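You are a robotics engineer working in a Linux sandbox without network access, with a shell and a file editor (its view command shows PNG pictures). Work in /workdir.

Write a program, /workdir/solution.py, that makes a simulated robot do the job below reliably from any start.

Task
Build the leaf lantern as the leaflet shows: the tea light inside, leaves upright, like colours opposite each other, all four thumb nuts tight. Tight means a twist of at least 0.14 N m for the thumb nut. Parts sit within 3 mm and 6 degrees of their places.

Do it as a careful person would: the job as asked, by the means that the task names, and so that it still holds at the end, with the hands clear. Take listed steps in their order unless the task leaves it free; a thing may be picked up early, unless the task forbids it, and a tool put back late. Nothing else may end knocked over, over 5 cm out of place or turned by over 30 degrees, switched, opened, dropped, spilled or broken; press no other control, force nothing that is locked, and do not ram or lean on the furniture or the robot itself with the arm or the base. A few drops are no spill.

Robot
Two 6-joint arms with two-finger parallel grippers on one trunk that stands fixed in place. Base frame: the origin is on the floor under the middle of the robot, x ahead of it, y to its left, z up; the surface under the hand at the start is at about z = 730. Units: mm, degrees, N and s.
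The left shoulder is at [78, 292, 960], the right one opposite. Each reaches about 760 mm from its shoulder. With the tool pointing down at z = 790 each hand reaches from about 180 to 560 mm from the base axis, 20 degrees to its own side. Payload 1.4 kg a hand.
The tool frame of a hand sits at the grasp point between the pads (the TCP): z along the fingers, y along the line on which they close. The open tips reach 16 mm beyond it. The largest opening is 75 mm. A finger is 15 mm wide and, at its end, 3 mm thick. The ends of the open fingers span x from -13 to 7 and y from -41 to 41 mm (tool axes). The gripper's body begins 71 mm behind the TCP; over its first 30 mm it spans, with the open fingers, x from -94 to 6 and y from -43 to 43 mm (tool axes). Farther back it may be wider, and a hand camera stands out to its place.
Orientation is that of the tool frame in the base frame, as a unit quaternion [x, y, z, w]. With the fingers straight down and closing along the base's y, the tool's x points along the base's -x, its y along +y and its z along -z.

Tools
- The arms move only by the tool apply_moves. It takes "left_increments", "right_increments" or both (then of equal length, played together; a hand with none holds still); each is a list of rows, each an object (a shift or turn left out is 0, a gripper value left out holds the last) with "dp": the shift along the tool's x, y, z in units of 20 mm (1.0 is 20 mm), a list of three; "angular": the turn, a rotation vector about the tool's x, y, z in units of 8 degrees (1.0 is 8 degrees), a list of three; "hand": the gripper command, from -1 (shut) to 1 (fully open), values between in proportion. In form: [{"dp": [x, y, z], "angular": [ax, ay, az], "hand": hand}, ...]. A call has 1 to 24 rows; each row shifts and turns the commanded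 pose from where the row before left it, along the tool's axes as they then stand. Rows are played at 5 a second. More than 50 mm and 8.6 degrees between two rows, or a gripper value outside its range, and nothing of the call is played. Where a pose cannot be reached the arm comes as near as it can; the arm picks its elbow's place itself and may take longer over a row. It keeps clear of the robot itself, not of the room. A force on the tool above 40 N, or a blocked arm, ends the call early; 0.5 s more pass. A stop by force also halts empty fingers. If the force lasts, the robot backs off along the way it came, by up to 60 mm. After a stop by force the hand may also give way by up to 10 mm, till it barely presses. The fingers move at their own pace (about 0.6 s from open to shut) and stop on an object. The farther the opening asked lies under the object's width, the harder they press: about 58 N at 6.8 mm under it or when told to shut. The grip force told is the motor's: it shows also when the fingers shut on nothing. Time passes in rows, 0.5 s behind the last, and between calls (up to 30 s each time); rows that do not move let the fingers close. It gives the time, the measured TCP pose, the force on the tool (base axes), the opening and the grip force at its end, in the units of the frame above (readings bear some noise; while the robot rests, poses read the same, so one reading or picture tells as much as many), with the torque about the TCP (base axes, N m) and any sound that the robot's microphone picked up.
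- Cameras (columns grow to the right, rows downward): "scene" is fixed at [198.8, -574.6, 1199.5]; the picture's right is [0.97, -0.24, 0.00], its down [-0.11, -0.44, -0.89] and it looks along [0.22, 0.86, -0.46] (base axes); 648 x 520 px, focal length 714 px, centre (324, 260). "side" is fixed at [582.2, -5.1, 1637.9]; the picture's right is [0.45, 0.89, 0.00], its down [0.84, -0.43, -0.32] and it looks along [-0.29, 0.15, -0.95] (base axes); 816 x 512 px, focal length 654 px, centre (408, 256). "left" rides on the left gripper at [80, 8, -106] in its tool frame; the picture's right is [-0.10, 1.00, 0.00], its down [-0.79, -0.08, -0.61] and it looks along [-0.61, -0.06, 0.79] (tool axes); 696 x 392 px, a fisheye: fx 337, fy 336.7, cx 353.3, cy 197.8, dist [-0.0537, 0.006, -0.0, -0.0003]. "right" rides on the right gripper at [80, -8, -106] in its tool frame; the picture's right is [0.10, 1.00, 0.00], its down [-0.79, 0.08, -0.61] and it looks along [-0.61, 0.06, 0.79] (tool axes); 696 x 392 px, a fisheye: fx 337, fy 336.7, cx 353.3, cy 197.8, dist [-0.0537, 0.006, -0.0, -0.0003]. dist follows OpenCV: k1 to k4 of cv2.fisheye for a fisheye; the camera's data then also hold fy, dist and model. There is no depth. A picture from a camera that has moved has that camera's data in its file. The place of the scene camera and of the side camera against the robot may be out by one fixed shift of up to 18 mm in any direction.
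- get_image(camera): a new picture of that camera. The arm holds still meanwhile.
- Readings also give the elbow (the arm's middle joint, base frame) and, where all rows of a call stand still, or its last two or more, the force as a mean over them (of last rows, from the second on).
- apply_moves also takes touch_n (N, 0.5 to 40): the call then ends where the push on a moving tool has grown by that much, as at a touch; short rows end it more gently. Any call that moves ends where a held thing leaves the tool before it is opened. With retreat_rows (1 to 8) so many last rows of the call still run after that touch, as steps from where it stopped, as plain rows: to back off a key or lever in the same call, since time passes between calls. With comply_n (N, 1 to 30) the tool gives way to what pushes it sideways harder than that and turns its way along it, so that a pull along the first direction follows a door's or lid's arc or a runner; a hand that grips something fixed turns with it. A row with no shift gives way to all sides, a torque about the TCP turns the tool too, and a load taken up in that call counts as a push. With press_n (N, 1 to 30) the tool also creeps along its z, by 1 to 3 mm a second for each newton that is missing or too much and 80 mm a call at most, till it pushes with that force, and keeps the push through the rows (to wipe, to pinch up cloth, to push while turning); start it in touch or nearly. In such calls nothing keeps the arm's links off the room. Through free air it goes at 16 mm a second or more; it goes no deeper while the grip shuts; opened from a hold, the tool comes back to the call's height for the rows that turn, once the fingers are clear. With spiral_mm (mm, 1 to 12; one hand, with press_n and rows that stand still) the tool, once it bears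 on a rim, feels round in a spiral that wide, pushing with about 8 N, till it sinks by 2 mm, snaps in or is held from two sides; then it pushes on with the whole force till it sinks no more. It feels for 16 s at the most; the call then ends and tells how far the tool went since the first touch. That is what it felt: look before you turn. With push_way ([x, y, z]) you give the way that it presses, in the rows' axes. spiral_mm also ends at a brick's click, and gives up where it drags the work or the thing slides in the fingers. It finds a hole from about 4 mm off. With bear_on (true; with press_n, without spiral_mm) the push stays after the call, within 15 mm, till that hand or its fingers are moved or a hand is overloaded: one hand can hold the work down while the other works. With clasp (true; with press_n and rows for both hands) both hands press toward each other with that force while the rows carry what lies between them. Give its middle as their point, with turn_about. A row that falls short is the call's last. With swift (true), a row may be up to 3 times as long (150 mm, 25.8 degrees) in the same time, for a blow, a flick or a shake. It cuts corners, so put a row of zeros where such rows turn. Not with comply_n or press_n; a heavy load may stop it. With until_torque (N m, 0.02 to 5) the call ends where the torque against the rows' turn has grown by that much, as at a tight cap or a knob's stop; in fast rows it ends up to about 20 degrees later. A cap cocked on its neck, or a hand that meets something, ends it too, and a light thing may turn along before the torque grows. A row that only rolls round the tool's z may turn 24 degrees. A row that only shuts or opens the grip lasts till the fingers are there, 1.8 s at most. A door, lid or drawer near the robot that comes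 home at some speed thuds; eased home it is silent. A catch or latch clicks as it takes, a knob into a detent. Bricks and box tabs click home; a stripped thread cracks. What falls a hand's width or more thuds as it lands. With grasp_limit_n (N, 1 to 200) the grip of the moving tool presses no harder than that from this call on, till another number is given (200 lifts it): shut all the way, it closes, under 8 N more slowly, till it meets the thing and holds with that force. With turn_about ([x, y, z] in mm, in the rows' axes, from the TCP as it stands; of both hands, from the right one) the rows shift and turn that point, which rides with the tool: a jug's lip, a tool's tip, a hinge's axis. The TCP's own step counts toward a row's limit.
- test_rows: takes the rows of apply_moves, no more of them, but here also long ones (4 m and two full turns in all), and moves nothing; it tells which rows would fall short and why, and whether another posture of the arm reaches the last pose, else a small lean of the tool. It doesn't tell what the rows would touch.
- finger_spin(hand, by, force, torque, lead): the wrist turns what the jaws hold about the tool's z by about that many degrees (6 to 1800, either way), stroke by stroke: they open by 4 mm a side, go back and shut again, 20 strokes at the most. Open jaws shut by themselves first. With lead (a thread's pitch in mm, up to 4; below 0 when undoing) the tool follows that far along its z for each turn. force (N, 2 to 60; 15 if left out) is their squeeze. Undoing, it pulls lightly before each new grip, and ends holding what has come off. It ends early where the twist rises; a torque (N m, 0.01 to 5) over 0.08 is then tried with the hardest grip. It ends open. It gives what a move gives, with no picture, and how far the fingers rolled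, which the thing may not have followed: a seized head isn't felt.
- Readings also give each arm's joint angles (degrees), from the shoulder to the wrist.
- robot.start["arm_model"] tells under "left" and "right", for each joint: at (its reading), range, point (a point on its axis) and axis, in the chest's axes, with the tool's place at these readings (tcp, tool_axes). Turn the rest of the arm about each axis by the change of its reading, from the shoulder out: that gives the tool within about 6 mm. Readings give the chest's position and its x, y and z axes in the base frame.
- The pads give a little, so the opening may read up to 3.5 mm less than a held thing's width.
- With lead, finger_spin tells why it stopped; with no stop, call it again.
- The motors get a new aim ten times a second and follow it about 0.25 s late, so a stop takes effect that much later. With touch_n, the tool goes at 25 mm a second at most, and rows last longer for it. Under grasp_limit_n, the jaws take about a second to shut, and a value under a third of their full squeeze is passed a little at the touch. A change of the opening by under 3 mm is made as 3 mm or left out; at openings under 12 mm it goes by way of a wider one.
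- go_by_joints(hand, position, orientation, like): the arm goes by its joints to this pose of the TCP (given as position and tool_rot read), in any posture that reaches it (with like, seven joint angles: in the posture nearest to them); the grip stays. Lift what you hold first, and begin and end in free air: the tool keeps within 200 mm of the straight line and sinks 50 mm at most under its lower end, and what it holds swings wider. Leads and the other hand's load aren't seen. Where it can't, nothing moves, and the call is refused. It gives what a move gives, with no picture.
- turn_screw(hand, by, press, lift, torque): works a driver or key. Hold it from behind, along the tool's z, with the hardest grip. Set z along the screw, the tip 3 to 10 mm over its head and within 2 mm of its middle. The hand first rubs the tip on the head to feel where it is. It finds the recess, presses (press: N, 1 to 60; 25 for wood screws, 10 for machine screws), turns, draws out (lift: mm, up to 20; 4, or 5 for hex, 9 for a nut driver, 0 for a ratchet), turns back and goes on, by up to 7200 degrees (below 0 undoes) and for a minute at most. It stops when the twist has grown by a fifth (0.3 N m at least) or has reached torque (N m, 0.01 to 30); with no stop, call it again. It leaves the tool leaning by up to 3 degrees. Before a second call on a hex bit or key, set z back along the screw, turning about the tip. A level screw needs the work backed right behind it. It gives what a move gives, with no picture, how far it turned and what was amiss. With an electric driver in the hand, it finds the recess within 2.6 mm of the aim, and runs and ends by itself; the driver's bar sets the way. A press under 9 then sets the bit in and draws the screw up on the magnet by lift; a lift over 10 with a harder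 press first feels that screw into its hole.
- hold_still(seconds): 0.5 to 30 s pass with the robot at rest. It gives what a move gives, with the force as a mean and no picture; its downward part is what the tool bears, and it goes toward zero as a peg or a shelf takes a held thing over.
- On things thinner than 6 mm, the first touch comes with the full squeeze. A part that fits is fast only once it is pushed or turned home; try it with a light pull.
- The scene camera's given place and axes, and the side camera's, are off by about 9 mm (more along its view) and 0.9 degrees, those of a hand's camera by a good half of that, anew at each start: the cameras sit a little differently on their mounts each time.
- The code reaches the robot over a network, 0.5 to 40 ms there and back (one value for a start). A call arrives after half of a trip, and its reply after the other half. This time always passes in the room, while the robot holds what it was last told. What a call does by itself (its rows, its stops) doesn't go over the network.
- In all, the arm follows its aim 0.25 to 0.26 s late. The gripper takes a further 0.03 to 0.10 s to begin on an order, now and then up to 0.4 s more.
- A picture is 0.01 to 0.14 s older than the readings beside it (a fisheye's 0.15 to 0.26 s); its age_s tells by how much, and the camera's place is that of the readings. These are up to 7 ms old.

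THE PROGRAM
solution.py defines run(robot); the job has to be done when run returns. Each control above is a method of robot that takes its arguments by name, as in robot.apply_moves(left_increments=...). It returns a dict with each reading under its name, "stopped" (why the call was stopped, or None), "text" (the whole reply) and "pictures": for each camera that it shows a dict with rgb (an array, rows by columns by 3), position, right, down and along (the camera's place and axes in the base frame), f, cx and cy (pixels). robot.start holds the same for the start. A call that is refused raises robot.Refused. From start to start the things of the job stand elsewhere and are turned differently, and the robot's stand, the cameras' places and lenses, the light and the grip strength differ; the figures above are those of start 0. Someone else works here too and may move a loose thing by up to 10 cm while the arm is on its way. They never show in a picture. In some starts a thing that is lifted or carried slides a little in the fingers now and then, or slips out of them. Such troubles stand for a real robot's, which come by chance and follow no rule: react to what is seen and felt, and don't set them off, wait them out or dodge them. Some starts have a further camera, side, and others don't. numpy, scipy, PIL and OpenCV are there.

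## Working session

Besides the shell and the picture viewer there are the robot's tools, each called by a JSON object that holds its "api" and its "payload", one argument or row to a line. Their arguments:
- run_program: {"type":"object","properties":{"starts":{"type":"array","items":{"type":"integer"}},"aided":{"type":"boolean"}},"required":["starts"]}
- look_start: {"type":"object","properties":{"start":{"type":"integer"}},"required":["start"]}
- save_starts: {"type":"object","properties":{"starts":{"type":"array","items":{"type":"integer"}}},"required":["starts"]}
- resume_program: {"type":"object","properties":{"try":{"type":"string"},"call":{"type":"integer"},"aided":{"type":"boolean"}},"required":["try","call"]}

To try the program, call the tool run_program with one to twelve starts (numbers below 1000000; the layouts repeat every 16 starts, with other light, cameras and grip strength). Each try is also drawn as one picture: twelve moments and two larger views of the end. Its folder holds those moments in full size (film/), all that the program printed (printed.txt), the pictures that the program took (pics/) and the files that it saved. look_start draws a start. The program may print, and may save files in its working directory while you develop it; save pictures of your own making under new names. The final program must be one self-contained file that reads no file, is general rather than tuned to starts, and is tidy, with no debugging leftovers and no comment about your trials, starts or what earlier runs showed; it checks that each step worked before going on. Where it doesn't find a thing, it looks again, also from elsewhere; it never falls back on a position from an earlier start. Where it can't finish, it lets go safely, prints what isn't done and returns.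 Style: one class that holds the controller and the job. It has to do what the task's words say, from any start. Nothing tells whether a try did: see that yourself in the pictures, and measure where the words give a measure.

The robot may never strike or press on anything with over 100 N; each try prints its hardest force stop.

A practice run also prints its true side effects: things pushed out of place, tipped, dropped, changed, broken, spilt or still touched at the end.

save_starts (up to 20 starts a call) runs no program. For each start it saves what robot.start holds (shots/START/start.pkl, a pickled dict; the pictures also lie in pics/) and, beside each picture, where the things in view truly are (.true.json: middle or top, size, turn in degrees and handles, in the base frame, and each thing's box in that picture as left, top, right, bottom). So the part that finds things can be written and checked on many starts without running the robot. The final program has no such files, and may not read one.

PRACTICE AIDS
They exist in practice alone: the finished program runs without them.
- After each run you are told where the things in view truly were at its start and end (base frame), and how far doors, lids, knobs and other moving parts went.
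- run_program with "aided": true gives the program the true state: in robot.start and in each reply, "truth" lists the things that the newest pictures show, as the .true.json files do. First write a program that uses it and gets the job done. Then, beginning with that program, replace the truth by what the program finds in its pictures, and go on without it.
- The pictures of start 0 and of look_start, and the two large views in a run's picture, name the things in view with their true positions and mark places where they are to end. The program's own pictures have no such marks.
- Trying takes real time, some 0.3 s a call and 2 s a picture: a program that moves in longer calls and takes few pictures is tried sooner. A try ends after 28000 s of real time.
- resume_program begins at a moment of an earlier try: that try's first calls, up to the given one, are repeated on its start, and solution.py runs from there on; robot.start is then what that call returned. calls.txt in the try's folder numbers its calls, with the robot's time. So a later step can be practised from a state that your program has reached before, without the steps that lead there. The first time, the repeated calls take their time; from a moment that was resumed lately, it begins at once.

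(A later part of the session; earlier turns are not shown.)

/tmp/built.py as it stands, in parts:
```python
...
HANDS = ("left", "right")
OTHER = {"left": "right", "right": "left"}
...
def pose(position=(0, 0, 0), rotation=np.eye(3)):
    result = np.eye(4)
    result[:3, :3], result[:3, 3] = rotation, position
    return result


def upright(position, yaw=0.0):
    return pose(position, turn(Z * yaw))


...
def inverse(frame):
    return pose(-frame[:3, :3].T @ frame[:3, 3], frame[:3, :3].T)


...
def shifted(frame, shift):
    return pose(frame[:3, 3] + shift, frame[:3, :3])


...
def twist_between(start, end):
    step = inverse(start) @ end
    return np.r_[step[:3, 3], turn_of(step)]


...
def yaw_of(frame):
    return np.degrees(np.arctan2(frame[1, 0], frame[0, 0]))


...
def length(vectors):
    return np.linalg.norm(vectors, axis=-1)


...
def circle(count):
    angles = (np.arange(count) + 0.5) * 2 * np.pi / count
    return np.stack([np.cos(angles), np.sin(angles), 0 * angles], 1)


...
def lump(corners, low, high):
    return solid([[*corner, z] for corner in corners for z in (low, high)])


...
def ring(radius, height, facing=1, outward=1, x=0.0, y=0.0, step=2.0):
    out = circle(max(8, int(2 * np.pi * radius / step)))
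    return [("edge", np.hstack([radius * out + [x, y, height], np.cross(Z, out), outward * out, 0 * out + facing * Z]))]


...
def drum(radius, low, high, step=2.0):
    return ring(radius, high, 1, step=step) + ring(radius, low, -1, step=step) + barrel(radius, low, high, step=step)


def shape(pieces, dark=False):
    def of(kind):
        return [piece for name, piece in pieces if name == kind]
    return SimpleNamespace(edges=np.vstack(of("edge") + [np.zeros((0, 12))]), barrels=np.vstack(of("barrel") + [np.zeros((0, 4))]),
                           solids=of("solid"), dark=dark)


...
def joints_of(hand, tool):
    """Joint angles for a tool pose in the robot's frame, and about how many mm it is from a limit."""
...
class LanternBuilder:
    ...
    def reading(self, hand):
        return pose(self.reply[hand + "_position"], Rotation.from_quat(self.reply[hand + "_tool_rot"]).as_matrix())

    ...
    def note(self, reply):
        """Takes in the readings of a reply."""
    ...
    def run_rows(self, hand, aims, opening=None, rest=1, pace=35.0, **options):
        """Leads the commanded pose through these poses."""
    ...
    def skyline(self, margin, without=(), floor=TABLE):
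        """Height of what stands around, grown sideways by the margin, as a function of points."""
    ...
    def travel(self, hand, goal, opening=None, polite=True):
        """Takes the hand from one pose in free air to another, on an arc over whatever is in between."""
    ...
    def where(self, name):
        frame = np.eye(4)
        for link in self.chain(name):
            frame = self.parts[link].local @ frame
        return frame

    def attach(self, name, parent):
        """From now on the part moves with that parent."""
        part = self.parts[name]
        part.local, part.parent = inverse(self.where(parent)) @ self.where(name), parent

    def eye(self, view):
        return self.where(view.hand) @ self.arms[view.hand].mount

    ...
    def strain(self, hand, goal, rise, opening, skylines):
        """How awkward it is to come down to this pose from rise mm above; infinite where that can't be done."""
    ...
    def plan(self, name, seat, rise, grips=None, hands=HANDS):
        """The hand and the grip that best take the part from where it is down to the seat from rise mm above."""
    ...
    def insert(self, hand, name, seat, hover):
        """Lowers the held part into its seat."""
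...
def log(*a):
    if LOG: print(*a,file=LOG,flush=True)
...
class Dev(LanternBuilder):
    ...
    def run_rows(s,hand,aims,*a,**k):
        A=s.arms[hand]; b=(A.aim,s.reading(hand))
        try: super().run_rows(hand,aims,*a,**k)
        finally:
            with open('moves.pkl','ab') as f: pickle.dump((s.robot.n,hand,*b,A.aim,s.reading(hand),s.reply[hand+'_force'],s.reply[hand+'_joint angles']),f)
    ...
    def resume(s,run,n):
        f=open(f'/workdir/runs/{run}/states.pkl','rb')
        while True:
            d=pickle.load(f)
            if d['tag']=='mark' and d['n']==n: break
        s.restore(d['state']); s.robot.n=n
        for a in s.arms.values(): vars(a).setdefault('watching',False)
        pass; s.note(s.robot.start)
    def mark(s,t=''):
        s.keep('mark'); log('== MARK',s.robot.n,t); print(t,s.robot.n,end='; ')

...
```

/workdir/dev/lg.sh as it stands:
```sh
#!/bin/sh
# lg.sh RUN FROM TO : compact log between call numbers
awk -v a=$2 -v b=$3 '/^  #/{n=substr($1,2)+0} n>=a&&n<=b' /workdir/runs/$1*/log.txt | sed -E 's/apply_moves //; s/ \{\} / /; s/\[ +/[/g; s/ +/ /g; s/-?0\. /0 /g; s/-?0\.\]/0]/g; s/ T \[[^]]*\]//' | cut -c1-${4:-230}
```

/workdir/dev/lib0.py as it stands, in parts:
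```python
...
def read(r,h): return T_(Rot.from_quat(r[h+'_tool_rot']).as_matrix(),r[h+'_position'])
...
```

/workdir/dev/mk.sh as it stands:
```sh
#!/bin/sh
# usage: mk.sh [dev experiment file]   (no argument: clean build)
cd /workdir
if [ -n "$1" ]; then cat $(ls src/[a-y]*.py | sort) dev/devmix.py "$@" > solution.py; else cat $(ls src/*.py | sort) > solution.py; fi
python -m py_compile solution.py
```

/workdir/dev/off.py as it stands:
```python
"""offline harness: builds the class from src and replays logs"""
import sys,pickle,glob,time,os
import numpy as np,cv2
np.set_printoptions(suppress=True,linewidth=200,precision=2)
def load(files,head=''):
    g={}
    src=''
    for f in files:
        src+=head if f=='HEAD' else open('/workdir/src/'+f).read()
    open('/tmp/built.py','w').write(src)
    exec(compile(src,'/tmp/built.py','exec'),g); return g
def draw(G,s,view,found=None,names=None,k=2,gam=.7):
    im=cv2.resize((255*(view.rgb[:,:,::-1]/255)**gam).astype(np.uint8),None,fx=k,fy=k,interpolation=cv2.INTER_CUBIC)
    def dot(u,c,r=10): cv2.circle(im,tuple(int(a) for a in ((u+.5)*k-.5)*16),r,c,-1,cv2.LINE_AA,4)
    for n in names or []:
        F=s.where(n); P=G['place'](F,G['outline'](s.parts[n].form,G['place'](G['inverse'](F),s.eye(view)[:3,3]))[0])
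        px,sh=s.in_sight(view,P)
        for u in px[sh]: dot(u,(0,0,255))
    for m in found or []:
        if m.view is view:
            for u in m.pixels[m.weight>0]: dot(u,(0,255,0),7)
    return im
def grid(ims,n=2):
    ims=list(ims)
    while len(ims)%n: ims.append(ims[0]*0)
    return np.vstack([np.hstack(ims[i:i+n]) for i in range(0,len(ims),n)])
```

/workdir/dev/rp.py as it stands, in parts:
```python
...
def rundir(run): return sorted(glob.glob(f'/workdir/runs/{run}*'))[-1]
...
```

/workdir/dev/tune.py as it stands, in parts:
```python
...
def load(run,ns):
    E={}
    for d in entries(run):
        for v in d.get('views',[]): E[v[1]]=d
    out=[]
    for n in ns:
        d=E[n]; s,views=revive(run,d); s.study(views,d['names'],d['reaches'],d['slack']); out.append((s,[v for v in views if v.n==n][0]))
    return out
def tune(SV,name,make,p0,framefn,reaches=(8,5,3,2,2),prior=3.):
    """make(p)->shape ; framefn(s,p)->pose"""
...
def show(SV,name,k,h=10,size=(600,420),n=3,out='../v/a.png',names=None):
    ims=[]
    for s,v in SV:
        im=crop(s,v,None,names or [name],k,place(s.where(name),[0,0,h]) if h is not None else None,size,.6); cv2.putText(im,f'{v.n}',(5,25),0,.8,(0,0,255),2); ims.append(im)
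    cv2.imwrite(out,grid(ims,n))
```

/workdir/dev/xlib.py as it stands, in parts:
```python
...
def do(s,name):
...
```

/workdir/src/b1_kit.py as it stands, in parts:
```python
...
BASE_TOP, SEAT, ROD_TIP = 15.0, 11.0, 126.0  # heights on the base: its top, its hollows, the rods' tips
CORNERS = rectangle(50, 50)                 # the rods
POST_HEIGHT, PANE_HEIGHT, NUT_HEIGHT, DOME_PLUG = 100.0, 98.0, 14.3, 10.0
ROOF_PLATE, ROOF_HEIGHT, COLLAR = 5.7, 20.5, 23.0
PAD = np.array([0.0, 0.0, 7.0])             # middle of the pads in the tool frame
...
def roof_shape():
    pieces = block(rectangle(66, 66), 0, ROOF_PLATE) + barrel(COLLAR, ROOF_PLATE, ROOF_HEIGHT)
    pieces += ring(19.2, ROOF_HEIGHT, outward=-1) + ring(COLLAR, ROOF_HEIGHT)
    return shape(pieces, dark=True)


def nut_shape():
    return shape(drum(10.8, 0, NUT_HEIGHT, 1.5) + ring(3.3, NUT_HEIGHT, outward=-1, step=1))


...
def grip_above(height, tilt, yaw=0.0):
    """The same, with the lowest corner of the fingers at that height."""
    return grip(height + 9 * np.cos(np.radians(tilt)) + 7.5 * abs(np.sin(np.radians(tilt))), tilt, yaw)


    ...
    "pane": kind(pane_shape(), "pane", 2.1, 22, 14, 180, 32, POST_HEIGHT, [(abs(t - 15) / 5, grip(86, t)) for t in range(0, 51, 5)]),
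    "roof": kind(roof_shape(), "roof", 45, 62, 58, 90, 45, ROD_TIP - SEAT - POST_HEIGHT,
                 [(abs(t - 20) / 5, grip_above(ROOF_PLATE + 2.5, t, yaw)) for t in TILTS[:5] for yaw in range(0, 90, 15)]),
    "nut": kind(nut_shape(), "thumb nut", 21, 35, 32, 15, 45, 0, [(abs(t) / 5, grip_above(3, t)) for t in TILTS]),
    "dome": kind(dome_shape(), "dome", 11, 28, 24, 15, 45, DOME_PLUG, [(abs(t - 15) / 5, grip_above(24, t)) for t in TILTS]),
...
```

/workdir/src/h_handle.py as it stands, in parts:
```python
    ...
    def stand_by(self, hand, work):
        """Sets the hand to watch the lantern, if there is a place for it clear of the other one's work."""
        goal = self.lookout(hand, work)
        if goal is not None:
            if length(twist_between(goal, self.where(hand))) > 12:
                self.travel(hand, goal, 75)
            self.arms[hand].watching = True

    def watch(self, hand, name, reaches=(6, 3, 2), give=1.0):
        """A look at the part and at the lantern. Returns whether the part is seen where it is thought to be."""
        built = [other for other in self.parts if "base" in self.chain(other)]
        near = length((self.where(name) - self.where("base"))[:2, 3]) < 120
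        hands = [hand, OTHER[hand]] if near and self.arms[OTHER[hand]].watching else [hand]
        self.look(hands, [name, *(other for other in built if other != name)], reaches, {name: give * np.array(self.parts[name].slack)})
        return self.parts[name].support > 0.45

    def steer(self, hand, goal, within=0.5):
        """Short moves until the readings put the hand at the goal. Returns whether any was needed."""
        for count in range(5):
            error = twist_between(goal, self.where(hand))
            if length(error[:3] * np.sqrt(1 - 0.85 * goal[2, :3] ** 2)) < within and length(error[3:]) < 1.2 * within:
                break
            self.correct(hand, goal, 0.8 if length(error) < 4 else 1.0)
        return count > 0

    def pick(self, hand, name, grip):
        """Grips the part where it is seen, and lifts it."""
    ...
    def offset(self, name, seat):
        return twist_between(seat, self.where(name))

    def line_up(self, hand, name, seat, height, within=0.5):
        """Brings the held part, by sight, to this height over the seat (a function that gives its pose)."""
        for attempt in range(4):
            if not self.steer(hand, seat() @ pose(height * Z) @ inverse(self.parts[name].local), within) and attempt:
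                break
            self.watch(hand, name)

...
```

```bash
cd /workdir/dev; cat > /tmp/t.py <<'E'
import sys; sys.path.insert(0,'/workdir/dev')
from rp import *
import matplotlib
E
python /tmp/t.py 2>&1 | tail -1; cat > /tmp/t.py <<'E'
import sys; sys.path.insert(0,'/workdir/dev')
from rp import *
M=[]
f=open(rundir('014_start30')+'/moves.pkl','rb')
while True:
    try: M.append(pickle.load(f))
    except EOFError: break
for n,h,a0,r0,a1,r1,F,q in M:
    if 75<=n<=90 or 125<=n<=140 or 300<=n<=316:
        J=lambda T: joints_of(h,T)[0]
        print(n,h[0],'dcmd',J(a1)-J(a0),'dread',J(r1)-J(r0),'lead',J(a1)-J(r1))
E
python /tmp/t.py | sed -E 's/ +/ /g'
```

```text
ModuleNotFoundError: No module named 'matplotlib'
75 l dcmd [ -25.44 42.94 -80.62 25.52 -48.55 -108.96] dread [ -25.78 42.74 -80.17 25.15 -48.65 -109.04] lead [ 0.15 0.25 -0.52 0.26 0.07 -0.23]
78 l dcmd [ 0.29 -0.2 1.91 -1.92 0.3 0.24] dread [ 0.19 -0.07 1.42 -1.3 -0.06 -0.05] lead [ 0.25 0.12 -0.03 -0.36 0.43 0.06]
79 l dcmd [ 0.08 -0.12 0.4 -0.48 0.29 0.21] dread [ 0.06 -0.12 0.9 -1.02 0.1 -0.04] lead [ 0.27 0.12 -0.52 0.18 0.62 0.31]
80 l dcmd [ 0.03 -0.02 -0.32 0.34 0.21 0.25] dread [ 0.16 0.08 -0.74 0.61 0.62 0.4 ] lead [ 0.15 0.03 -0.1 -0.09 0.22 0.16]
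81 l dcmd [-0.1 -0.08 0.28 -0.15 -0.28 -0.07] dread [ 0.08 0.11 0.11 0.1 -0.02 -0.1 ] lead [-0.03 -0.16 0.06 -0.34 -0.05 0.18]
82 l dcmd [-0.16 -0.17 0.19 -0.23 -0.27 0. ] dread [-0.18 -0.02 -0.12 0.05 -0.25 0.13] lead [-0.01 -0.32 0.38 -0.63 -0.06 0.06]
85 l dcmd [-0. -0.28 0.37 -0.24 -0.12 -0.31] dread [ 0.05 -0.68 1.32 -1.07 0.09 -0.01] lead [-0.06 0.08 -0.57 0.21 -0.27 -0.24]
86 l dcmd [-0.04 0.27 -0.67 0.62 -0.18 -0.31] dread [-0.13 -0.1 -0.12 0.09 -0.59 -0.34] lead [ 0.03 0.45 -1.13 0.75 0.14 -0.21]
87 l dcmd [ 0.07 0.35 -0.58 0.55 0.3 -0.03] dread [ 0.16 0.17 -0.62 0.54 0.47 0.05] lead [-0.06 0.62 -1.1 0.76 -0.02 -0.29]
88 l dcmd [-0.07 0.21 -0.08 0.12 -0.07 -0.07] dread [-0.11 0.63 -0.85 0.81 -0.27 -0.4 ] lead [-0.02 0.2 -0.33 0.07 0.17 0.04]
126 l dcmd [ 0.06 0.51 0.91 -0.75 0.01 -0.75] dread [ 0.12 0.73 0.61 -0.49 -0.26 -0.73] lead [-0.04 0.33 -0.24 -0.04 0.2 -0.3 ]
127 l dcmd [-0.04 -0.18 0.25 -0.22 0.22 -0.01] dread [-0.13 0.02 0.12 -0.02 0.03 -0.15] lead [ 0.05 0.13 -0.1 -0.24 0.4 -0.16]
128 l dcmd [ 0.07 -0.19 0.16 -0.21 0.2 0.11] dread [ 0.02 -0.07 0.37 -0.41 0.19 -0.11] lead [ 0.09 0.01 -0.3 -0.04 0.41 0.06]
129 l dcmd [ 0.05 -0.14 -0.13 0.12 0.05 0.2 ] dread [ 0.09 -0.21 0.07 -0.03 0.06 0.1 ] lead [ 0.05 0.09 -0.51 0.11 0.4 0.16]
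132 l dcmd [ 0.04 0.05 -0.26 0.16 0.02 0.12] dread [-0. 0.1 -0.62 0.34 0.04 0.12] lead [ 0.09 0.03 -0.15 -0.07 0.38 0.16]
133 l dcmd [ 0.04 -0.04 0.26 -0.12 -0.01 0.04] dread [ 0.02 0.05 0.03 -0.02 -0.11 -0.08] lead [ 0.11 -0.06 0.07 -0.17 0.48 0.28]
134 l dcmd [ 0.02 -0.08 0.23 -0.1 0.07 0.1 ] dread [ 0.07 -0.17 0.45 -0.18 0.08 0.06] lead [ 0.06 0.03 -0.15 -0.09 0.47 0.33]
135 l dcmd [-0.04 0.05 -0.13 0.04 0.01 0.06] dread [-0.05 -0.17 0.54 -0.43 0.11 0.18] lead [ 0.07 0.25 -0.81 0.39 0.36 0.21]
136 l dcmd [ 0. 0.19 -0.56 0.4 -0.08 -0.08] dread [ 0. 0.25 -1.12 0.77 -0.06 0.02] lead [ 0.07 0.19 -0.26 0.02 0.33 0.11]
139 l dcmd [ 0.07 -0.12 0.54 -0.37 -0.05 -0.09] dread [ 0.01 0.02 0.01 -0.03 0. 0.01] lead [ 0.13 0.05 0.27 -0.31 0.28 0.01]
140 l dcmd [ 0.06 -0.13 0.53 -0.34 -0.04 -0.1 ] dread [ 0.07 -0.13 1.17 -0.63 -0.02 -0.07] lead [ 0.12 0.05 -0.38 -0.03 0.27 -0.02]
300 r dcmd [-0.03 -0.57 2.64 -2.25 -0.42 -0.28] dread [-0.11 -0.34 2.23 -2.05 -0.46 -0.15] lead [ 0.23 0.1 -0.07 -0.14 0.15 0.01]
301 r dcmd [ 0.05 -0.16 0.3 -0.14 0.04 -0.11] dread [ 0.1 -0.18 0.33 -0.28 0.03 0.04] lead [ 0.19 0.12 -0.1 0. 0.16 -0.15]
302 r dcmd [-0.03 -0.02 0.03 0.08 0.01 -0.15] dread [0. 0. 0. 0. 0. 0.] lead [ 0.15 0.11 -0.06 0.09 0.18 -0.3 ]
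303 r dcmd [-0.03 -0.02 0.03 0.08 0.01 -0.15] dread [-0.03 0.12 0.05 0.28 0.1 -0.42] lead [ 0.16 -0.03 -0.08 -0.11 0.09 -0.03]
304 r dcmd [-0. -0.11 -0.01 -0.14 -0.06 0.19] dread [ 0.06 0.16 -0.76 0.37 -0.07 -0.12] lead [ 0.09 -0.3 0.67 -0.63 0.1 0.29]
307 r dcmd [-0.03 -0.25 0.53 -0.44 -0.02 0.27] dread [-0.02 -0.43 1.01 -0.58 0.1 0.47] lead [ 0.08 -0.12 0.19 -0.49 -0.03 0.09]
308 r dcmd [-0.02 0.1 -0.25 0.02 -0.09 -0.12] dread [-0.04 -0.09 -0.03 -0.35 -0.09 0.01] lead [ 0.1 0.06 -0.03 -0.12 -0.03 -0.05]
309 r dcmd [ 0.01 0.17 -0.23 0.3 -0.02 -0.13] dread [-0.01 -0.06 0.03 -0.08 -0.01 0.02] lead [ 0.13 0.3 -0.29 0.26 -0.03 -0.21]
310 r dcmd [ 0.02 0.22 -0.26 0.37 -0. -0.15] dread [ 0.08 0.38 -0.59 0.58 0.06 -0.11] lead [ 0.07 0.14 0.04 0.06 -0.1 -0.25]
311 r dcmd [-0.05 -0.08 0.21 -0.09 -0.06 -0.06] dread [-0.04 0.02 0.35 0.03 -0.09 -0.13] lead [ 0.07 0.03 -0.1 -0.06 -0.06 -0.19]
314 r dcmd [-0.05 -0.18 -0.02 -0.13 -0.01 0.05] dread [ 0.03 -0.38 0.24 -0.26 0.09 0.11] lead [-0.01 0.23 -0.36 0.06 -0.16 -0.24]
315 r dcmd [-0.06 0.15 -0.23 0.08 -0.07 -0.04] dread [-0. 0.1 -0.08 0.11 -0.1 -0.02] lead [-0.06 0.27 -0.51 0.03 -0.13 -0.27]
316 r dcmd [-0.06 0.06 -0.16 -0.01 0.01 -0.03] dread [-0.03 0.16 -0.71 0.31 0.04 -0.06] lead [-0.1 0.18 0.04 -0.28 -0.16 -0.24]
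```

```bash
cd /workdir/dev; cat > /tmp/t.py <<'E'
import sys; sys.path.insert(0,'/workdir/dev')
from rp import *
M=[]
for run in ('014_start30','014_start6'):
  f=open(rundir(run)+'/moves.pkl','rb')
  while True:
    try: M.append(pickle.load(f))
    except EOFError: break
R=[]
for n,h,a0,r0,a1,r1,F,q in M:
    d=a1[:3,3]-a0[:3,3]; 
    if length(F)>5: continue
    J=lambda T: joints_of(h,T)[0]
    R.append((length(d),J(a1)-J(a0),J(a0)-J(r0),J(a1)-J(r1),d,a0[:3,3]-r0[:3,3],a1[:3,3]-r1[:3,3]))
for lo,hi in((0,1e-6),(1e-6,1),(1,3),(3,10),(10,60),(60,999)):
    S=[r for r in R if lo<=r[0]<hi]; print('move',lo,hi,len(S))
    for nm,i0,m in(('j',1,6),('x',4,3)):
      for j in range(m):
        A=np.array([[r[i0][j],np.sign(r[i0][j]),r[i0+1][j],1] for r in S]); y=np.array([r[i0+2][j] for r in S])
        c=np.linalg.lstsq(A,y,rcond=None)[0]; print('  ',nm,j,c,'res %.2f std %.2f dstd %.2f'%((y-A@c).std(),y.std(),(y-A[:,2]).std()),end=' |' if j%2==0 and j<m-1 else '\n')
E
python /tmp/t.py | sed -E 's/ +/ /g'
```

```text
move 0 1e-06 36
 j 0 [ 0. -0. 0.8 0.01] res 0.10 std 0.15 dstd 0.10 | j 1 [ 0. 0. 1.12 -0.06] res 0.13 std 0.35 dstd 0.14
 j 2 [ 0. -0. 0.88 0.01] res 0.19 std 0.37 dstd 0.20 | j 3 [ 0. 0. 0.84 -0.03] res 0.17 std 0.36 dstd 0.18
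 j 4 [ 0. -0. 0.74 0.01] res 0.13 std 0.22 dstd 0.14 | j 5 [ 0. -0. 0.85 0.03] res 0.09 std 0.23 dstd 0.10
 x 0 [ 0. 0. 0.98 -0.09] res 0.30 std 1.18 dstd 0.30 | x 1 [ 0. 0. 0.9 -0. ] res 0.33 std 0.88 dstd 0.34
 x 2 [0. 0. 1.07 0.19] res 0.69 std 1.53 dstd 0.69
move 1e-06 1 102
 j 0 [ 0.3 -0.01 0.71 0. ] res 0.07 std 0.11 dstd 0.08 | j 1 [ 0.46 -0. 0.72 0.04] res 0.17 std 0.35 dstd 0.21
 j 2 [ 0.38 -0.06 0.7 -0.05] res 0.34 std 0.56 dstd 0.38 | j 3 [ 0.69 -0.06 0.52 -0.02] res 0.23 std 0.38 dstd 0.30
 j 4 [ 0.12 0.01 0.73 -0.01] res 0.13 std 0.21 dstd 0.14 | j 5 [0.15 0.05 0.55 0.01] res 0.14 std 0.21 dstd 0.16
 x 0 [-0.13 -0. 0.81 0.06] res 0.54 std 0.92 dstd 0.57 | x 1 [ 0.06 -0.1 0.86 -0.03] res 0.51 std 0.97 dstd 0.53
 x 2 [-0.34 0.1 0.59 -0.01] res 0.79 std 0.92 dstd 0.89
move 1 3 82
 j 0 [-0.1 0. 0.65 0.01] res 0.07 std 0.13 dstd 0.09 | j 1 [0.04 0.07 0.65 0.02] res 0.18 std 0.29 dstd 0.22
 j 2 [ 0.03 0. 0.55 -0.04] res 0.37 std 0.46 dstd 0.42 | j 3 [ 0.09 0.05 0.45 -0.08] res 0.25 std 0.33 dstd 0.31
 j 4 [-0.03 0.04 0.72 0.01] res 0.11 std 0.22 dstd 0.13 | j 5 [0.51 0.02 0.55 0.04] res 0.11 std 0.19 dstd 0.14
 x 0 [-0.09 0.03 0.68 0.16] res 0.53 std 0.82 dstd 0.61 | x 1 [ 0.14 -0.14 0.79 0.02] res 0.47 std 1.05 dstd 0.55
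 x 2 [ 0.13 -0.23 0.54 0.04] res 0.77 std 0.95 dstd 0.95
move 3 10 37
 j 0 [ 0.18 -0.02 0.75 0.02] res 0.07 std 0.16 dstd 0.08 | j 1 [ 0.46 -0.03 0.58 -0.02] res 0.21 std 0.34 dstd 0.28
 j 2 [ 0.15 -0.05 0.67 -0.05] res 0.38 std 0.54 dstd 0.43 | j 3 [ 0.17 -0. 0.62 0. ] res 0.32 std 0.41 dstd 0.36
 j 4 [0.17 0.06 0.8 0.01] res 0.11 std 0.25 dstd 0.14 | j 5 [ 0.09 0.03 0.53 -0. ] res 0.14 std 0.20 dstd 0.16
 x 0 [0.03 0.26 0.59 0.36] res 0.46 std 0.96 dstd 0.58 | x 1 [-0.1 0.34 0.74 0.08] res 0.59 std 1.13 dstd 0.65
 x 2 [ 0.1 -0.17 0.83 0.17] res 1.16 std 1.39 dstd 1.17
move 10 60 148
 j 0 [0. 0. 0.6 0.02] res 0.13 std 0.16 dstd 0.15 | j 1 [-0.01 0.13 0.54 0.02] res 0.25 std 0.32 dstd 0.31
 j 2 [ 0.02 -0.03 0.46 -0.06] res 0.37 std 0.43 dstd 0.43 | j 3 [ 0.01 0.08 0.34 -0.05] res 0.31 std 0.35 dstd 0.41
 j 4 [-0. 0.07 0.6 0.01] res 0.15 std 0.22 dstd 0.19 | j 5 [0. 0.08 0.34 0.03] res 0.17 std 0.21 dstd 0.24
 x 0 [-0. 0.11 0.72 0.18] res 0.72 std 1.08 dstd 0.79 | x 1 [ 0.01 -0.06 0.74 0.03] res 0.76 std 1.04 dstd 0.81
 x 2 [ 0.03 -0.13 0.21 -0.25] res 0.91 std 1.13 dstd 1.69
move 60 999 77
 j 0 [ 0. -0.01 -0.07 0.05] res 0.23 std 0.23 dstd 0.31 | j 1 [ 0. -0.02 0.29 0.14] res 0.35 std 0.37 dstd 0.40
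 j 2 [ 0. 0.07 0.18 -0.13] res 0.41 std 0.46 dstd 0.58 | j 3 [ 0. 0.03 0.07 -0.01] res 0.31 std 0.33 dstd 0.45
 j 4 [0. 0.07 0.17 0.01] res 0.19 std 0.24 dstd 0.32 | j 5 [0. 0.09 0.14 0.05] res 0.25 std 0.29 dstd 0.39
 x 0 [ 0. -0.17 0.43 0.32] res 1.19 std 1.28 dstd 1.33 | x 1 [0. 0.04 0.18 0.26] res 1.10 std 1.12 dstd 1.38
 x 2 [-0. -0.06 -0.01 -0.31] res 1.15 std 1.15 dstd 1.63
```

```bash
cd /workdir; python - <<'E'
import re
p='src/b1_kit.py'; t=open(p).read()
t=t.replace("ROOF_PLATE, ROOF_HEIGHT, COLLAR = 5.7, 20.5, 23.0","ROOF_PLATE, ROOF_HEIGHT, COLLAR = 5.7, 21.8, 26.0")
t=t.replace("ring(19.2, ROOF_HEIGHT, outward=-1)","ring(19.9, ROOF_HEIGHT, outward=-1)")
t=t.replace('"roof", 45, 62, 58,','"roof", 50.5, 70, 64,')
open(p,'w').write(t)
p='src/h_handle.py'; t=open(p).read()
t=t.replace("def steer(self, hand, goal, within=0.5)","def steer(self, hand, goal, within=0.7)").replace("height, within=0.5)","height, within=0.7)")
t=t.replace("for count in range(5):","for count in range(4):")
open(p,'w').write(t)
E
grep -c line_up runs/014_start30/log.txt runs/014_start6/log.txt; grep -c '>> insert' runs/014_start30/log.txt runs/014_start6/log.txt
cat > dev/x6.py <<'E'

def spin_plan(s,name,rod):
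    seat=s.where('base')@upright([*CORNERS[rod],ROD_TIP])
    g=grip_above(3,0); sk=[s.skyline(m,[name]) for m in (1,6)]
    for h in HANDS:
        ok=[y for y in range(-180,180,15) if s.strain(h,seat@upright([0,0,0],y)@g,15,32,sk)<np.inf]
        log('rod',rod,h,ok,'pick',[y for y in range(-180,180,15) if s.strain(h,s.where(name)@upright([0,0,0],y)@g,15,35,sk)<np.inf])
@guarded
def run(s):
    s.resume('014_start30',502)
    do(s,'roof')
    for k in range(4): spin_plan(s,f'nut{k}',k)
    name='nut0'; S=upright([*CORNERS[0],ROD_TIP])
    P=s.plan(name,s.where('base')@S,15,[(0,grip_above(3,0))])
    seat=lambda: s.where('base')@S@P.turn
    work=[seat()@pose(z*Z)@P.grip for z in(0,15)]; o=OTHER[P.hand]; h=P.hand
    s.arms[o].watching=False; s.stand_by(o,work+[shifted(s.where(name)@P.grip,z*Z) for z in(0,60)]); s.pick(h,name,P.grip)
    s.travel(h,seat()@pose(15*Z)@inverse(s.parts[name].local)); s.watch(h,name,(10,6,3,2),3)
    s.line_up(h,name,seat,3); s.offset(name,seat()); s.mark('over')
    for z in (2,2,2,2):
        s.run_rows(h,[shifted(s.arms[h].aim,-z*Z)],pace=2); s.watch(h,name); s.offset(name,seat()); s.mark('down')
E
sh dev/mk.sh dev/xlib.py dev/x6.py
```

```text
runs/014_start30/log.txt:9
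runs/014_start6/log.txt:8
runs/014_start30/log.txt:9
runs/014_start6/log.txt:8
```

{"api": "resume_program", "payload": {
  "try": "runs/014_start30",
  "call": 502,
  "aided": true
}}

```text
start 30: the program ran to its end; ended at 466 s after 78 calls; force stops 0; side effects: lantern nut0 is still touched; picture: runs/015_start30/film.png
truly, at the start (base frame, mm): battery tea light middle [232.0, 106.0, 755.0], turned 138.0 degrees; grooved post middle [300.0, 337.0, 789.0], turned -90.0 degrees; lantern pane middle [343.0, -213.0, 788.0], turned -90.0 degrees; grooved post middle [300.0, 282.0, 789.0], turned -90.0 degrees; lantern pane middle [433.0, -213.0, 788.0], turned -90.0 degrees; grooved post middle [300.0, 227.0, 789.0], turned -90.0 degrees; lantern pane middle [478.0, -213.0, 788.0], turned -90.0 degrees; grooved post middle [300.0, 172.0, 789.0], turned -90.0 degrees; lantern pane middle [388.0, -213.0, 788.0], turned -90.0 degrees; lantern roof middle [422.0, 292.0, 749.0], turned -51.0 degrees; lantern dome middle [222.0, -264.0, 757.0], turned -161.0 degrees; thumb nut middle [298.0, 113.0, 746.0], turned -153.0 degrees; thumb nut middle [301.0, 30.0, 746.0], turned 122.0 degrees; thumb nut middle [245.0, -8.0, 746.0], turned -90.0 degrees; thumb nut middle [295.0, -86.0, 746.0], turned -167.0 degrees; lantern base middle [405.0, 22.0, 803.0], turned -90.0 degrees
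truly, at the end (base frame, mm): battery tea light middle [406.0, 21.0, 768.0], turned -164.0 degrees; grooved post middle [356.0, 72.0, 801.0], turned -91.0 degrees; lantern pane middle [456.0, 21.0, 800.0], turned -90.0 degrees; grooved post middle [355.0, -28.0, 801.0], turned -179.0 degrees; lantern pane middle [405.0, -28.0, 800.0], turned 179.0 degrees; grooved post middle [455.0, 72.0, 801.0], turned -89.0 degrees; lantern pane middle [356.0, 21.0, 800.0], turned -90.0 degrees; grooved post middle [455.0, -29.0, 801.0], turned 1.0 degrees; lantern pane middle [406.0, 71.0, 800.0], turned -180.0 degrees; lantern roof middle [406.0, 23.0, 862.0], turned -90.0 degrees; lantern dome middle [222.0, -264.0, 757.0], turned -161.0 degrees; thumb nut middle [353.0, -27.0, 873.0], turned -24.0 degrees; thumb nut middle [301.0, 30.0, 746.0], turned 122.0 degrees; thumb nut middle [245.0, -8.0, 746.0], turned -90.0 degrees; thumb nut middle [295.0, -86.0, 746.0], turned -167.0 degrees; lantern base middle [405.0, 22.0, 803.0], turned -90.0 degrees
roof 535; over 568; down 571; down 574; down 577; down 580; 93 s real, 7 cpu
```

```bash
cd /workdir; sh dev/lg.sh 015 502 590 170 | grep -v '^ look' 
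```

```text
 #503 right 8 t 407.9 w 75.1 F [1.5, 2.8, 0.7] 
>> pick left roof <[-1.69 -1.69 25.8 ] z[0.24 0.24 -0.94] yaw -135>
 #504 left 16 t 411.7 w 69.7 F [0.1, -0.1, 0.4] 
 #506 left 2 t 412.8 w 69.7 F [-0.1, 0.5, 0.8] 
 #508 left 3 t 414.1 w 69.7 F [-0.1, 0.0, 0.3] 
 #510 left 1 t 415.6 w 49.4 F [-0.1, 0.5, -0.1] 
 #512 left 5 t 417.2 w 49.4 F [-0.7, 0.3, -1.1] 
>> insert left roof . 25.00
 #514 left 14 t 420.9 w 49.4 F [-1.1, 0.3, -0.7] 
>> line_up left roof . 18.00
 #517 left 2 t 422.1 w 49.4 F [-0.6, -0.3, 0.9] 
 #520 left 2 t 423.3 w 49.4 F [-0.4, -0.3, 0.7] 
<< offset roof [-0.38 0.39 17.75 0.17 0 -0.2 ] 0.0s
 #523 left 4 t 424.9 w 49.4 F [-0.5, -0.6, 0.0] 
<< offset roof [-0.65 1.12 8.89 -0.01 -0.02 -0.16] 0.0s
 #526 left 2 t 426.1 w 49.4 F [-1.2, -0.6, 0.0] 
 #529 left 4 t 427.7 w 49.4 F [0.1, -0.3, 1.3] 
<< offset roof [-0.39 0.76 -0.58 -0.01 -0.02 -0.02] 0.0s
>> let_go left roof base
 #532 left 1 t 428.9 w 63.5 F [0.1, -0.1, 0.8] 
 #535 left 3 t 430.3 w 63.5 F [-0.4, -0.8, -1.4] 
<< offset roof [-0.41 0.69 -0.58 -0.08 -0.05 -0.09] 0.0s
== MARK 535 roof
rod 0 left [-150, -135, -120, -105, -90, -75, -60, -45, -30, -15, 0, 15, 30, 45, 60] pick [-150, -135, -120, -105, 45, 60, 75]
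rod 0 right [-60, -45, -30, -15, 0, 15, 30, 45, 60, 75, 90, 105, 120, 135, 150] pick [45, 60, 75, 90]
rod 1 left [] pick []
rod 1 right [-75, -60, -45, -30, 105, 120, 135] pick []
rod 2 left [-135, -120, -105, -90, -75, 15, 30, 45, 60, 75] pick [-105, -90, -75]
rod 2 right [] pick [60, 75, 90, 105]
rod 3 left [-150, -135, -120, -105, -90, -75, -60, -45, -30, -15, 0, 15, 30, 45, 60] pick [-90, -75, -60, -45, -30, -15]
rod 3 right [-60, -45, -30, -15, 120, 135, 150] pick [-60, -45, -30, -15, 105, 120, 135, 150]
<< plan nut0 {cost=6.10 hand=left grip=<[0 0 19.] z[0 0 -1.] yaw 45> turn=<[0 0 0] z[0 0 1.] yaw 135>} 0.1s
<< lookout right <[-1.38 -212.17 208.17] z[0.13 0.48 -0.87] yaw -105> 0.1s
 #536 right 6 t 432.7 w 75.1 F [-1.9, -0.3, -0.3] 
>> pick left nut0 <[0 0 19.] z[0 0 -1.] yaw 45>
 #537 left 23 t 438.2 w 35.4 F [0.5, 0.3, -0.6] 
 #539 left 2 t 439.3 w 35.4 F [-0.2, -0.3, 1.1] 
 #541 left 3 t 440.5 w 35.4 F [-0.3, 0.3, 0.9] 
 #543 left 1 t 441.6 w 19.4 F [0.4, 0.1, 1.0] 
 #545 left 5 t 443.2 w 19.4 F [1.4, -0.6, 0.3] 
 #547 left 24 t 448.9 w 19.4 F [-1.4, 2.2, -0.6] 
 #548 left 7 t 450.8 w 19.4 F [1.6, -1.6, -0.1] 
>> line_up left nut0 . 3
 #551 left 2 t 452.1 w 19.4 F [-3.7, 3.3, -1.1] 
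 #552 left 2 t 453.0 w 19.4 F [-2.6, 2.4, -0.2] 
 #553 left 2 t 454.0 w 19.4 F [3.4, -3.3, 1.0] 
 #554 left 2 t 454.9 w 19.4 F [-1.0, -0.1, -0.5] 
 #557 left 2 t 456.1 w 19.4 F [-0.6, -0.8, 1.5] 
 #558 left 2 t 457.0 w 19.4 F [-0.8, 1.6, -1.3] 
 #561 left 2 t 458.2 w 19.4 F [1.4, -2.0, -0.1] 
 #562 left 2 t 459.2 w 19.4 F [-2.0, 2.0, 0.3] 
 #563 left 2 t 460.1 w 19.4 F [-0.4, 1.1, -1.0] 
 #566 left 2 t 461.3 w 19.4 F [-2.7, 1.8, -0.1] 
<< offset nut0 [-0.22 0.68 2.82 -0.07 0.14 -0.17] 0.0s
== MARK 568 over
 #569 left 2 t 462.5 w 19.4 F [3.3, -1.8, 2.7] 
<< offset nut0 [0.55 0.37 0.76 -0.1 0.18 -0.16] 0.0s
== MARK 571 down
 #572 left 2 t 463.7 w 19.4 F [2.5, -2.3, 2.5] 
<< offset nut0 [0.59 0.33 0.67 -0.05 0.33 -0.14] 0.0s
== MARK 574 down
 #575 left 2 t 464.9 w 19.4 F [-0.1, 0.6, 3.7] 
<< offset nut0 [0.64 0.49 0.56 0.2 0.32 -0.06] 0.0s
== MARK 577 down
 #578 left 2 t 466.1 w 19.4 F [2.7, -1.8, 7.2] 
<< offset nut0 [0.89 0.77 0.48 0.3 0.53 0.11] 0.0s
== MARK 580 down
```

```bash
cd /workdir/dev; python rp.py 015 ../v/a.png 566,4,nut0,5 567,5,nut0,5,n 579,4,nut0,5 580,5,nut0,5
```

```text
(no output)
```

View /workdir/v/a.png

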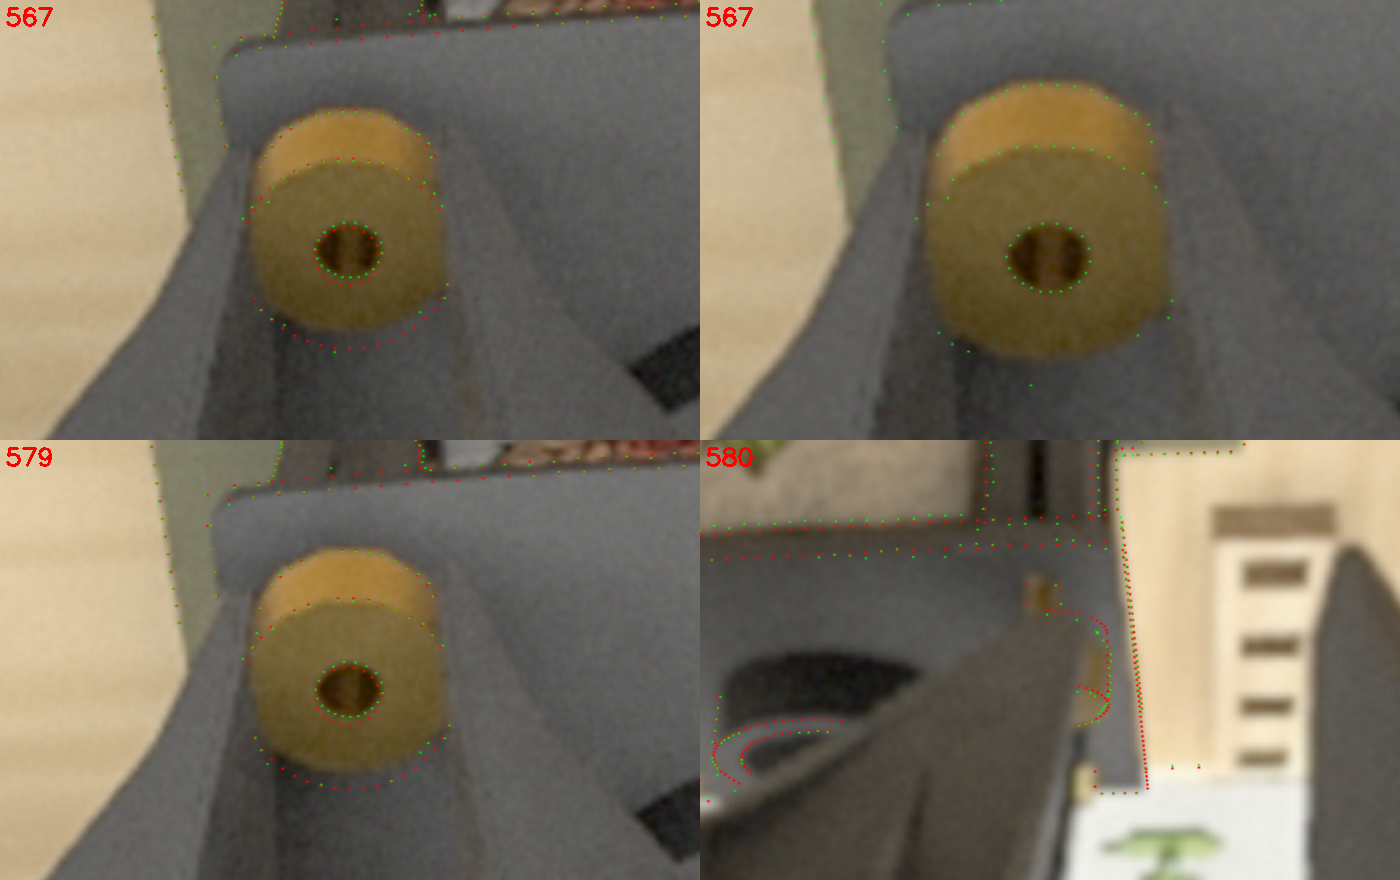

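```bash
cd /workdir/dev; sh lg.sh 015 536 552 250 | grep look; cat > /tmp/t.py <<'E'
import sys; sys.path.insert(0,'/workdir/dev')
from tune import *
SV=load('015',[538,540,542,544,546,549])
for s,v in SV:
    print(v.n,(inverse(s.where('nut0'))@s.eye(v))[:3,3],'nut',s.where('nut0')[:3,3],s.where('nut0')[:3,2],'in hand',(inverse(s.where('left'))@s.where('nut0'))[:3,3],(inverse(s.where('left'))@s.where('nut0'))[:3,2])
show(SV,'nut0',4,7,size=(450,380))
E
python /tmp/t.py
```

```text
 look [('left', 538)] board 0.95 left [-0.18 0.42 -0.26 -0.08 0.01 0.03] | nut0 0.74/68 [0.02 -0.05 0 0 0 0 ] | base 0.89/56 [-0.19 -0.79 0 0 0 0.24] | post3 0.69/61 [0.21 0.04 0 0.01 0.07 0.19] | roof 0.81/80 [-0.17 -0.02 0.14 0.17 0.01 -0.04]
 look [('left', 540)] board 0.89 left [-0.22 0.34 -0.35 -0.07 0.02 0.03] | nut0 0.63/72 [0.04 -0.08 0 0 0 0 ] | base 0.91/56 [-0.08 -0.18 0 0 0 -0.1 ] | post3 0.76/62 [0.04 0.04 0 -0.05 -0.08 -0.03] | roof 0.73/51 [0.43 -0.19 -0.02 0.06 -0.13 0.17]
 look [('left', 542)] board 0.95 left [0.02 -0.05 -0.11 0.02 0.05 0.02] | nut0 0.67/73 [0.09 -0.14 0 0 0 0 ] | base 0.98/54 [-0.01 -0.04 0 0 0 0 ] | post3 0.73/64 [0.05 -0.08 0 0.05 0.09 -0.02] | roof 0.44/9 [0.11 -0.49 0.22 -0.02 0.01 -0.18]
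 look [('left', 544)] board 0.96 left [-0.66 0.08 -0.19 0.03 0.03 0.11] | nut0 0.60/45 [-0.17 0.11 0 0 0 0 ] | base 0.98/53 [-0.06 -0.13 0 0 0 -0.11] | post3 0.72/64 [0 0.07 0 -0.03 -0.07 -0.01] | roof 0.33/9 [0.01 0 0.06 -0.04 0.04 0.05]
 look [('left', 546)] board 0.99 left [0.14 -0.14 0 0.04 0.03 -0.03] | nut0 0.65/46 [-0.3 -0.07 -0.11 -0.39 0.34 0 ] | base 0.90/58 [0.18 0.07 0 0 0 0.16] | post3 0.71/61 [-0.03 -0.03 0 0.01 0.01 0.02] | roof 0.76/74 [-0.33 0.61 0.04 -0.01 0.01 0 ]
 look [('left', 549), ('right', 550)] board 0.99 left [-0.24 0.02 0.8 -0.04 -0.09 0.34] right [-0.06 -0.33 -0.11 0.08 0.01 -0.02] | nut0 0.57/70 [-1.03 -1.05 1.87 -5.32 4.91 0 ] | base 0.82/149 [-0.02 1.26 0 0 0 0.12] | post0 0.81/18 [-0.05 -0.14 0 0
538 [ 60.3   50.06 174.45] nut [-51.98  90.95   0.  ] [ 0. -0.  1.] in hand [ 0.27  1.65 64.17] [ 0. -0. -1.]
540 [ 61.71  48.58 151.16] nut [-51.93  90.87   0.  ] [ 0. -0.  1.] in hand [ 0.25 -1.17 40.78] [ 0.    0.01 -1.  ]
542 [ 60.92  49.56 128.98] nut [-51.84  90.73   0.  ] [ 0. -0.  1.] in hand [ 0.2   0.65 18.65] [ 0.  0. -1.]
544 [ 61.64  49.35 128.13] nut [-52.01  90.84   0.  ] [ 0. -0.  1.] in hand [ 0.37  0.09 18.13] [-0.  0. -1.]
546 [ 61.17  48.54 128.94] nut [-53.88  93.41  43.7 ] [0.01 0.01 1.  ] in hand [ 0.11 -0.07 18.23] [ 0.01  0.   -1.  ]
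549 [ 50.9   37.35 135.97] nut [  6.31 -51.12 143.29] [-0.13 -0.01  0.99] in hand [-1.34 -0.04 16.36] [ 0.13 -0.   -0.99]
```

View /workdir/v/a.png

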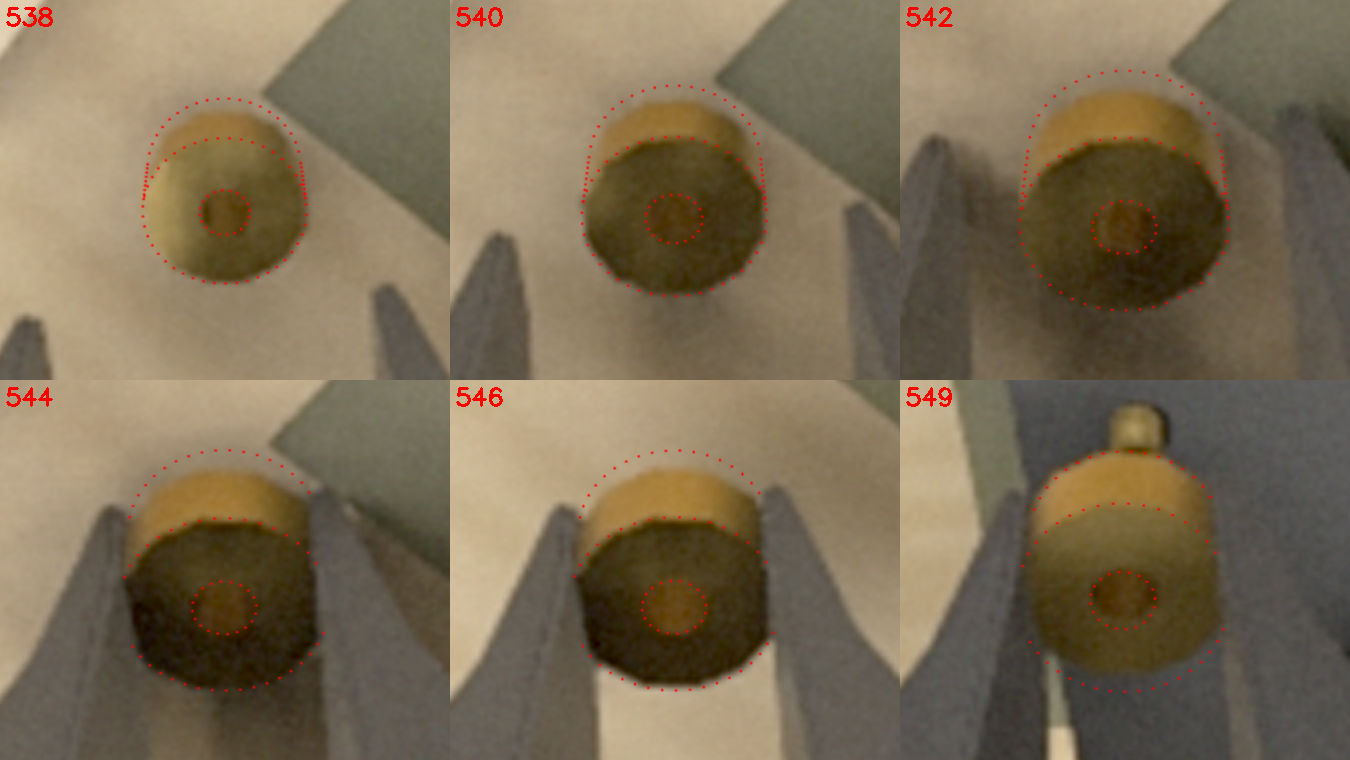

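```bash
cd /workdir/dev; cat > /tmp/t.py <<'E'
import sys; sys.path.insert(0,'/workdir/dev')
from tune import *
SV=load('015',[538,540,542,544])
for s,v in SV: s.parts['nut0'].form=shape([])
mk=lambda p: shape(ring(p[0],p[2],1,step=1.51)+ring(p[0],p[1],-1,step=1.51)+ring(p[3],p[2],outward=-1,step=1.01))
p=tune(SV,'x',mk,[10.8,4,14.2,3.1,0,0],lambda s,p:s.where('nut0')@pose([p[4],p[5],0]),(3,2,2,2))
show(SV,'x',4,7,size=(350,380),n=4)
E
python /tmp/t.py; ls ../runs/009*/pics | head -50 | tr '\n' ' '
```

```text
x [10.83  4.08 14.3   3.36  0.01 -0.04] +- [0.06 0.61 0.54 0.11 0.26 0.21] 282 328
037_left.json 037_left.png 040_left.json 040_left.png 044_left.json 044_left.png 048_left.json 048_left.png 051_left.json 051_left.png 055_left.json 055_left.png 059_left.json 059_left.png 065_left.json 065_left.png 067_left.json 067_left.png 070_left.json 070_left.png 072_left.json 072_left.png 074_left.json 074_left.png 080_left.json 080_left.png 084_left.json 084_left.png 086_left.json 086_left.png 088_left.json 088_left.png 090_left.json 090_left.png 094_right.json 094_right.png 096_right.json 096_right.png 099_right.json 099_right.png 101_right.json 101_right.png 103_right.json 103_right.png 107_right.json 107_right.png 109_right.json 109_right.png 
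```

View /workdir/v/a.png

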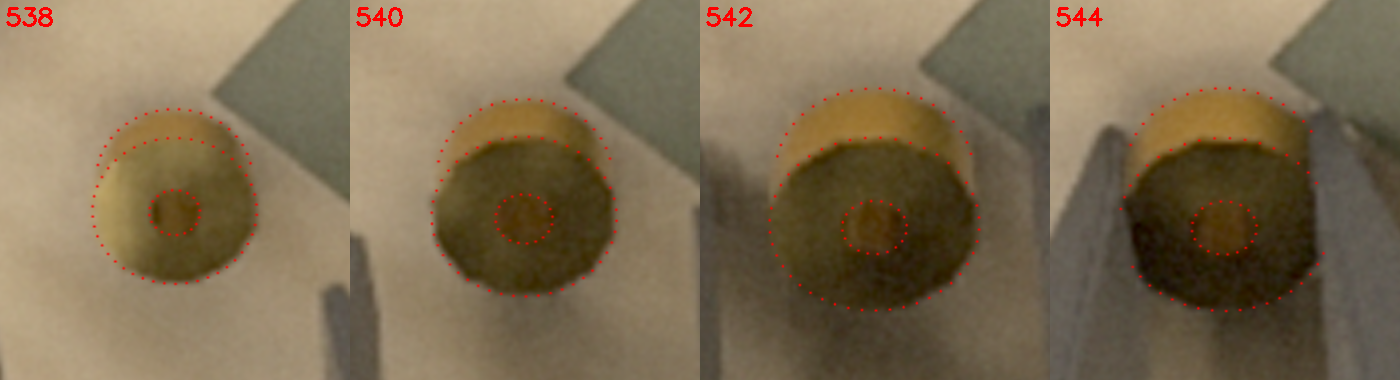

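```bash
cd /workdir; tail -2 runs/015_start30/calls.txt | cut -c1-200; python - <<'E'
p='src/b1_kit.py'; t=open(p).read()
t=t.replace("100.0, 98.0, 14.3, 10.0","100.0, 98.0, 14.1, 10.0")
t=t.replace("return shape(drum(10.8, 0, NUT_HEIGHT, 1.5) + ring(3.3, NUT_HEIGHT, outward=-1, step=1))","return shape(drum(10.8, 4, NUT_HEIGHT, 1.5) + ring(3.3, NUT_HEIGHT, outward=-1, step=1) + lump(6 * circle(8)[:, :2], 0, 4))")
t=t.replace('"thumb nut", 21, 35, 32','"thumb nut", 20, 35, 32')
open(p,'w').write(t)
E
cat > dev/x6.py <<'E'

def spin(s,h,name,seat,**k):
    r=s.robot.finger_spin(hand=h,**k); s.note(r); s.arms[h].aim=s.reading(h); log(r['text'][:1500])
    s.attach(name,'base'); s.arms[h].load=None; s.parts[name].slack=[.5,.5,2,.5,.5,.01]
    s.watch(h,name,(10,6,3,2)); s.offset(name,seat()); log('hand in seat',twist_between(seat(),s.where(h))[:3],'base',s.where('base')[:3,3],yaw_of(s.where('base')),[t['centre'] for t in s.robot.truth if t['name']=='thumb nut']); s.mark('spin')
@guarded
def run(s):
    s.resume('015_start30',535)
    name='nut0'; S=upright([*CORNERS[0],ROD_TIP])
    P=s.plan(name,s.where('base')@S,15,[(0,grip_above(3,0))])
    seat=lambda: s.where('base')@S@P.turn
    work=[seat()@pose(z*Z)@P.grip for z in(0,15)]; o=OTHER[P.hand]; h=P.hand
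    s.arms[o].watching=False; s.stand_by(o,work+[shifted(s.where(name)@P.grip,z*Z) for z in(0,60)]); s.pick(h,name,P.grip)
    s.travel(h,seat()@pose(15*Z)@inverse(s.parts[name].local)); s.watch(h,name,(10,6,3,2),1)
    s.line_up(h,name,seat,3); s.offset(name,seat()); s.mark('over')
    for z in (3,2):
        s.run_rows(h,[shifted(s.arms[h].aim,-z*Z)],pace=2); s.watch(h,name); s.offset(name,seat()); s.mark('down')
    spin(s,h,name,seat,by=360,lead=1.0,torque=0.2)
    spin(s,h,name,seat,by=720,lead=1.0,torque=0.2)
E
sh dev/mk.sh dev/xlib.py dev/x6.py
```

```text
579 466.1 s get_image
580 466.1 s get_image
```

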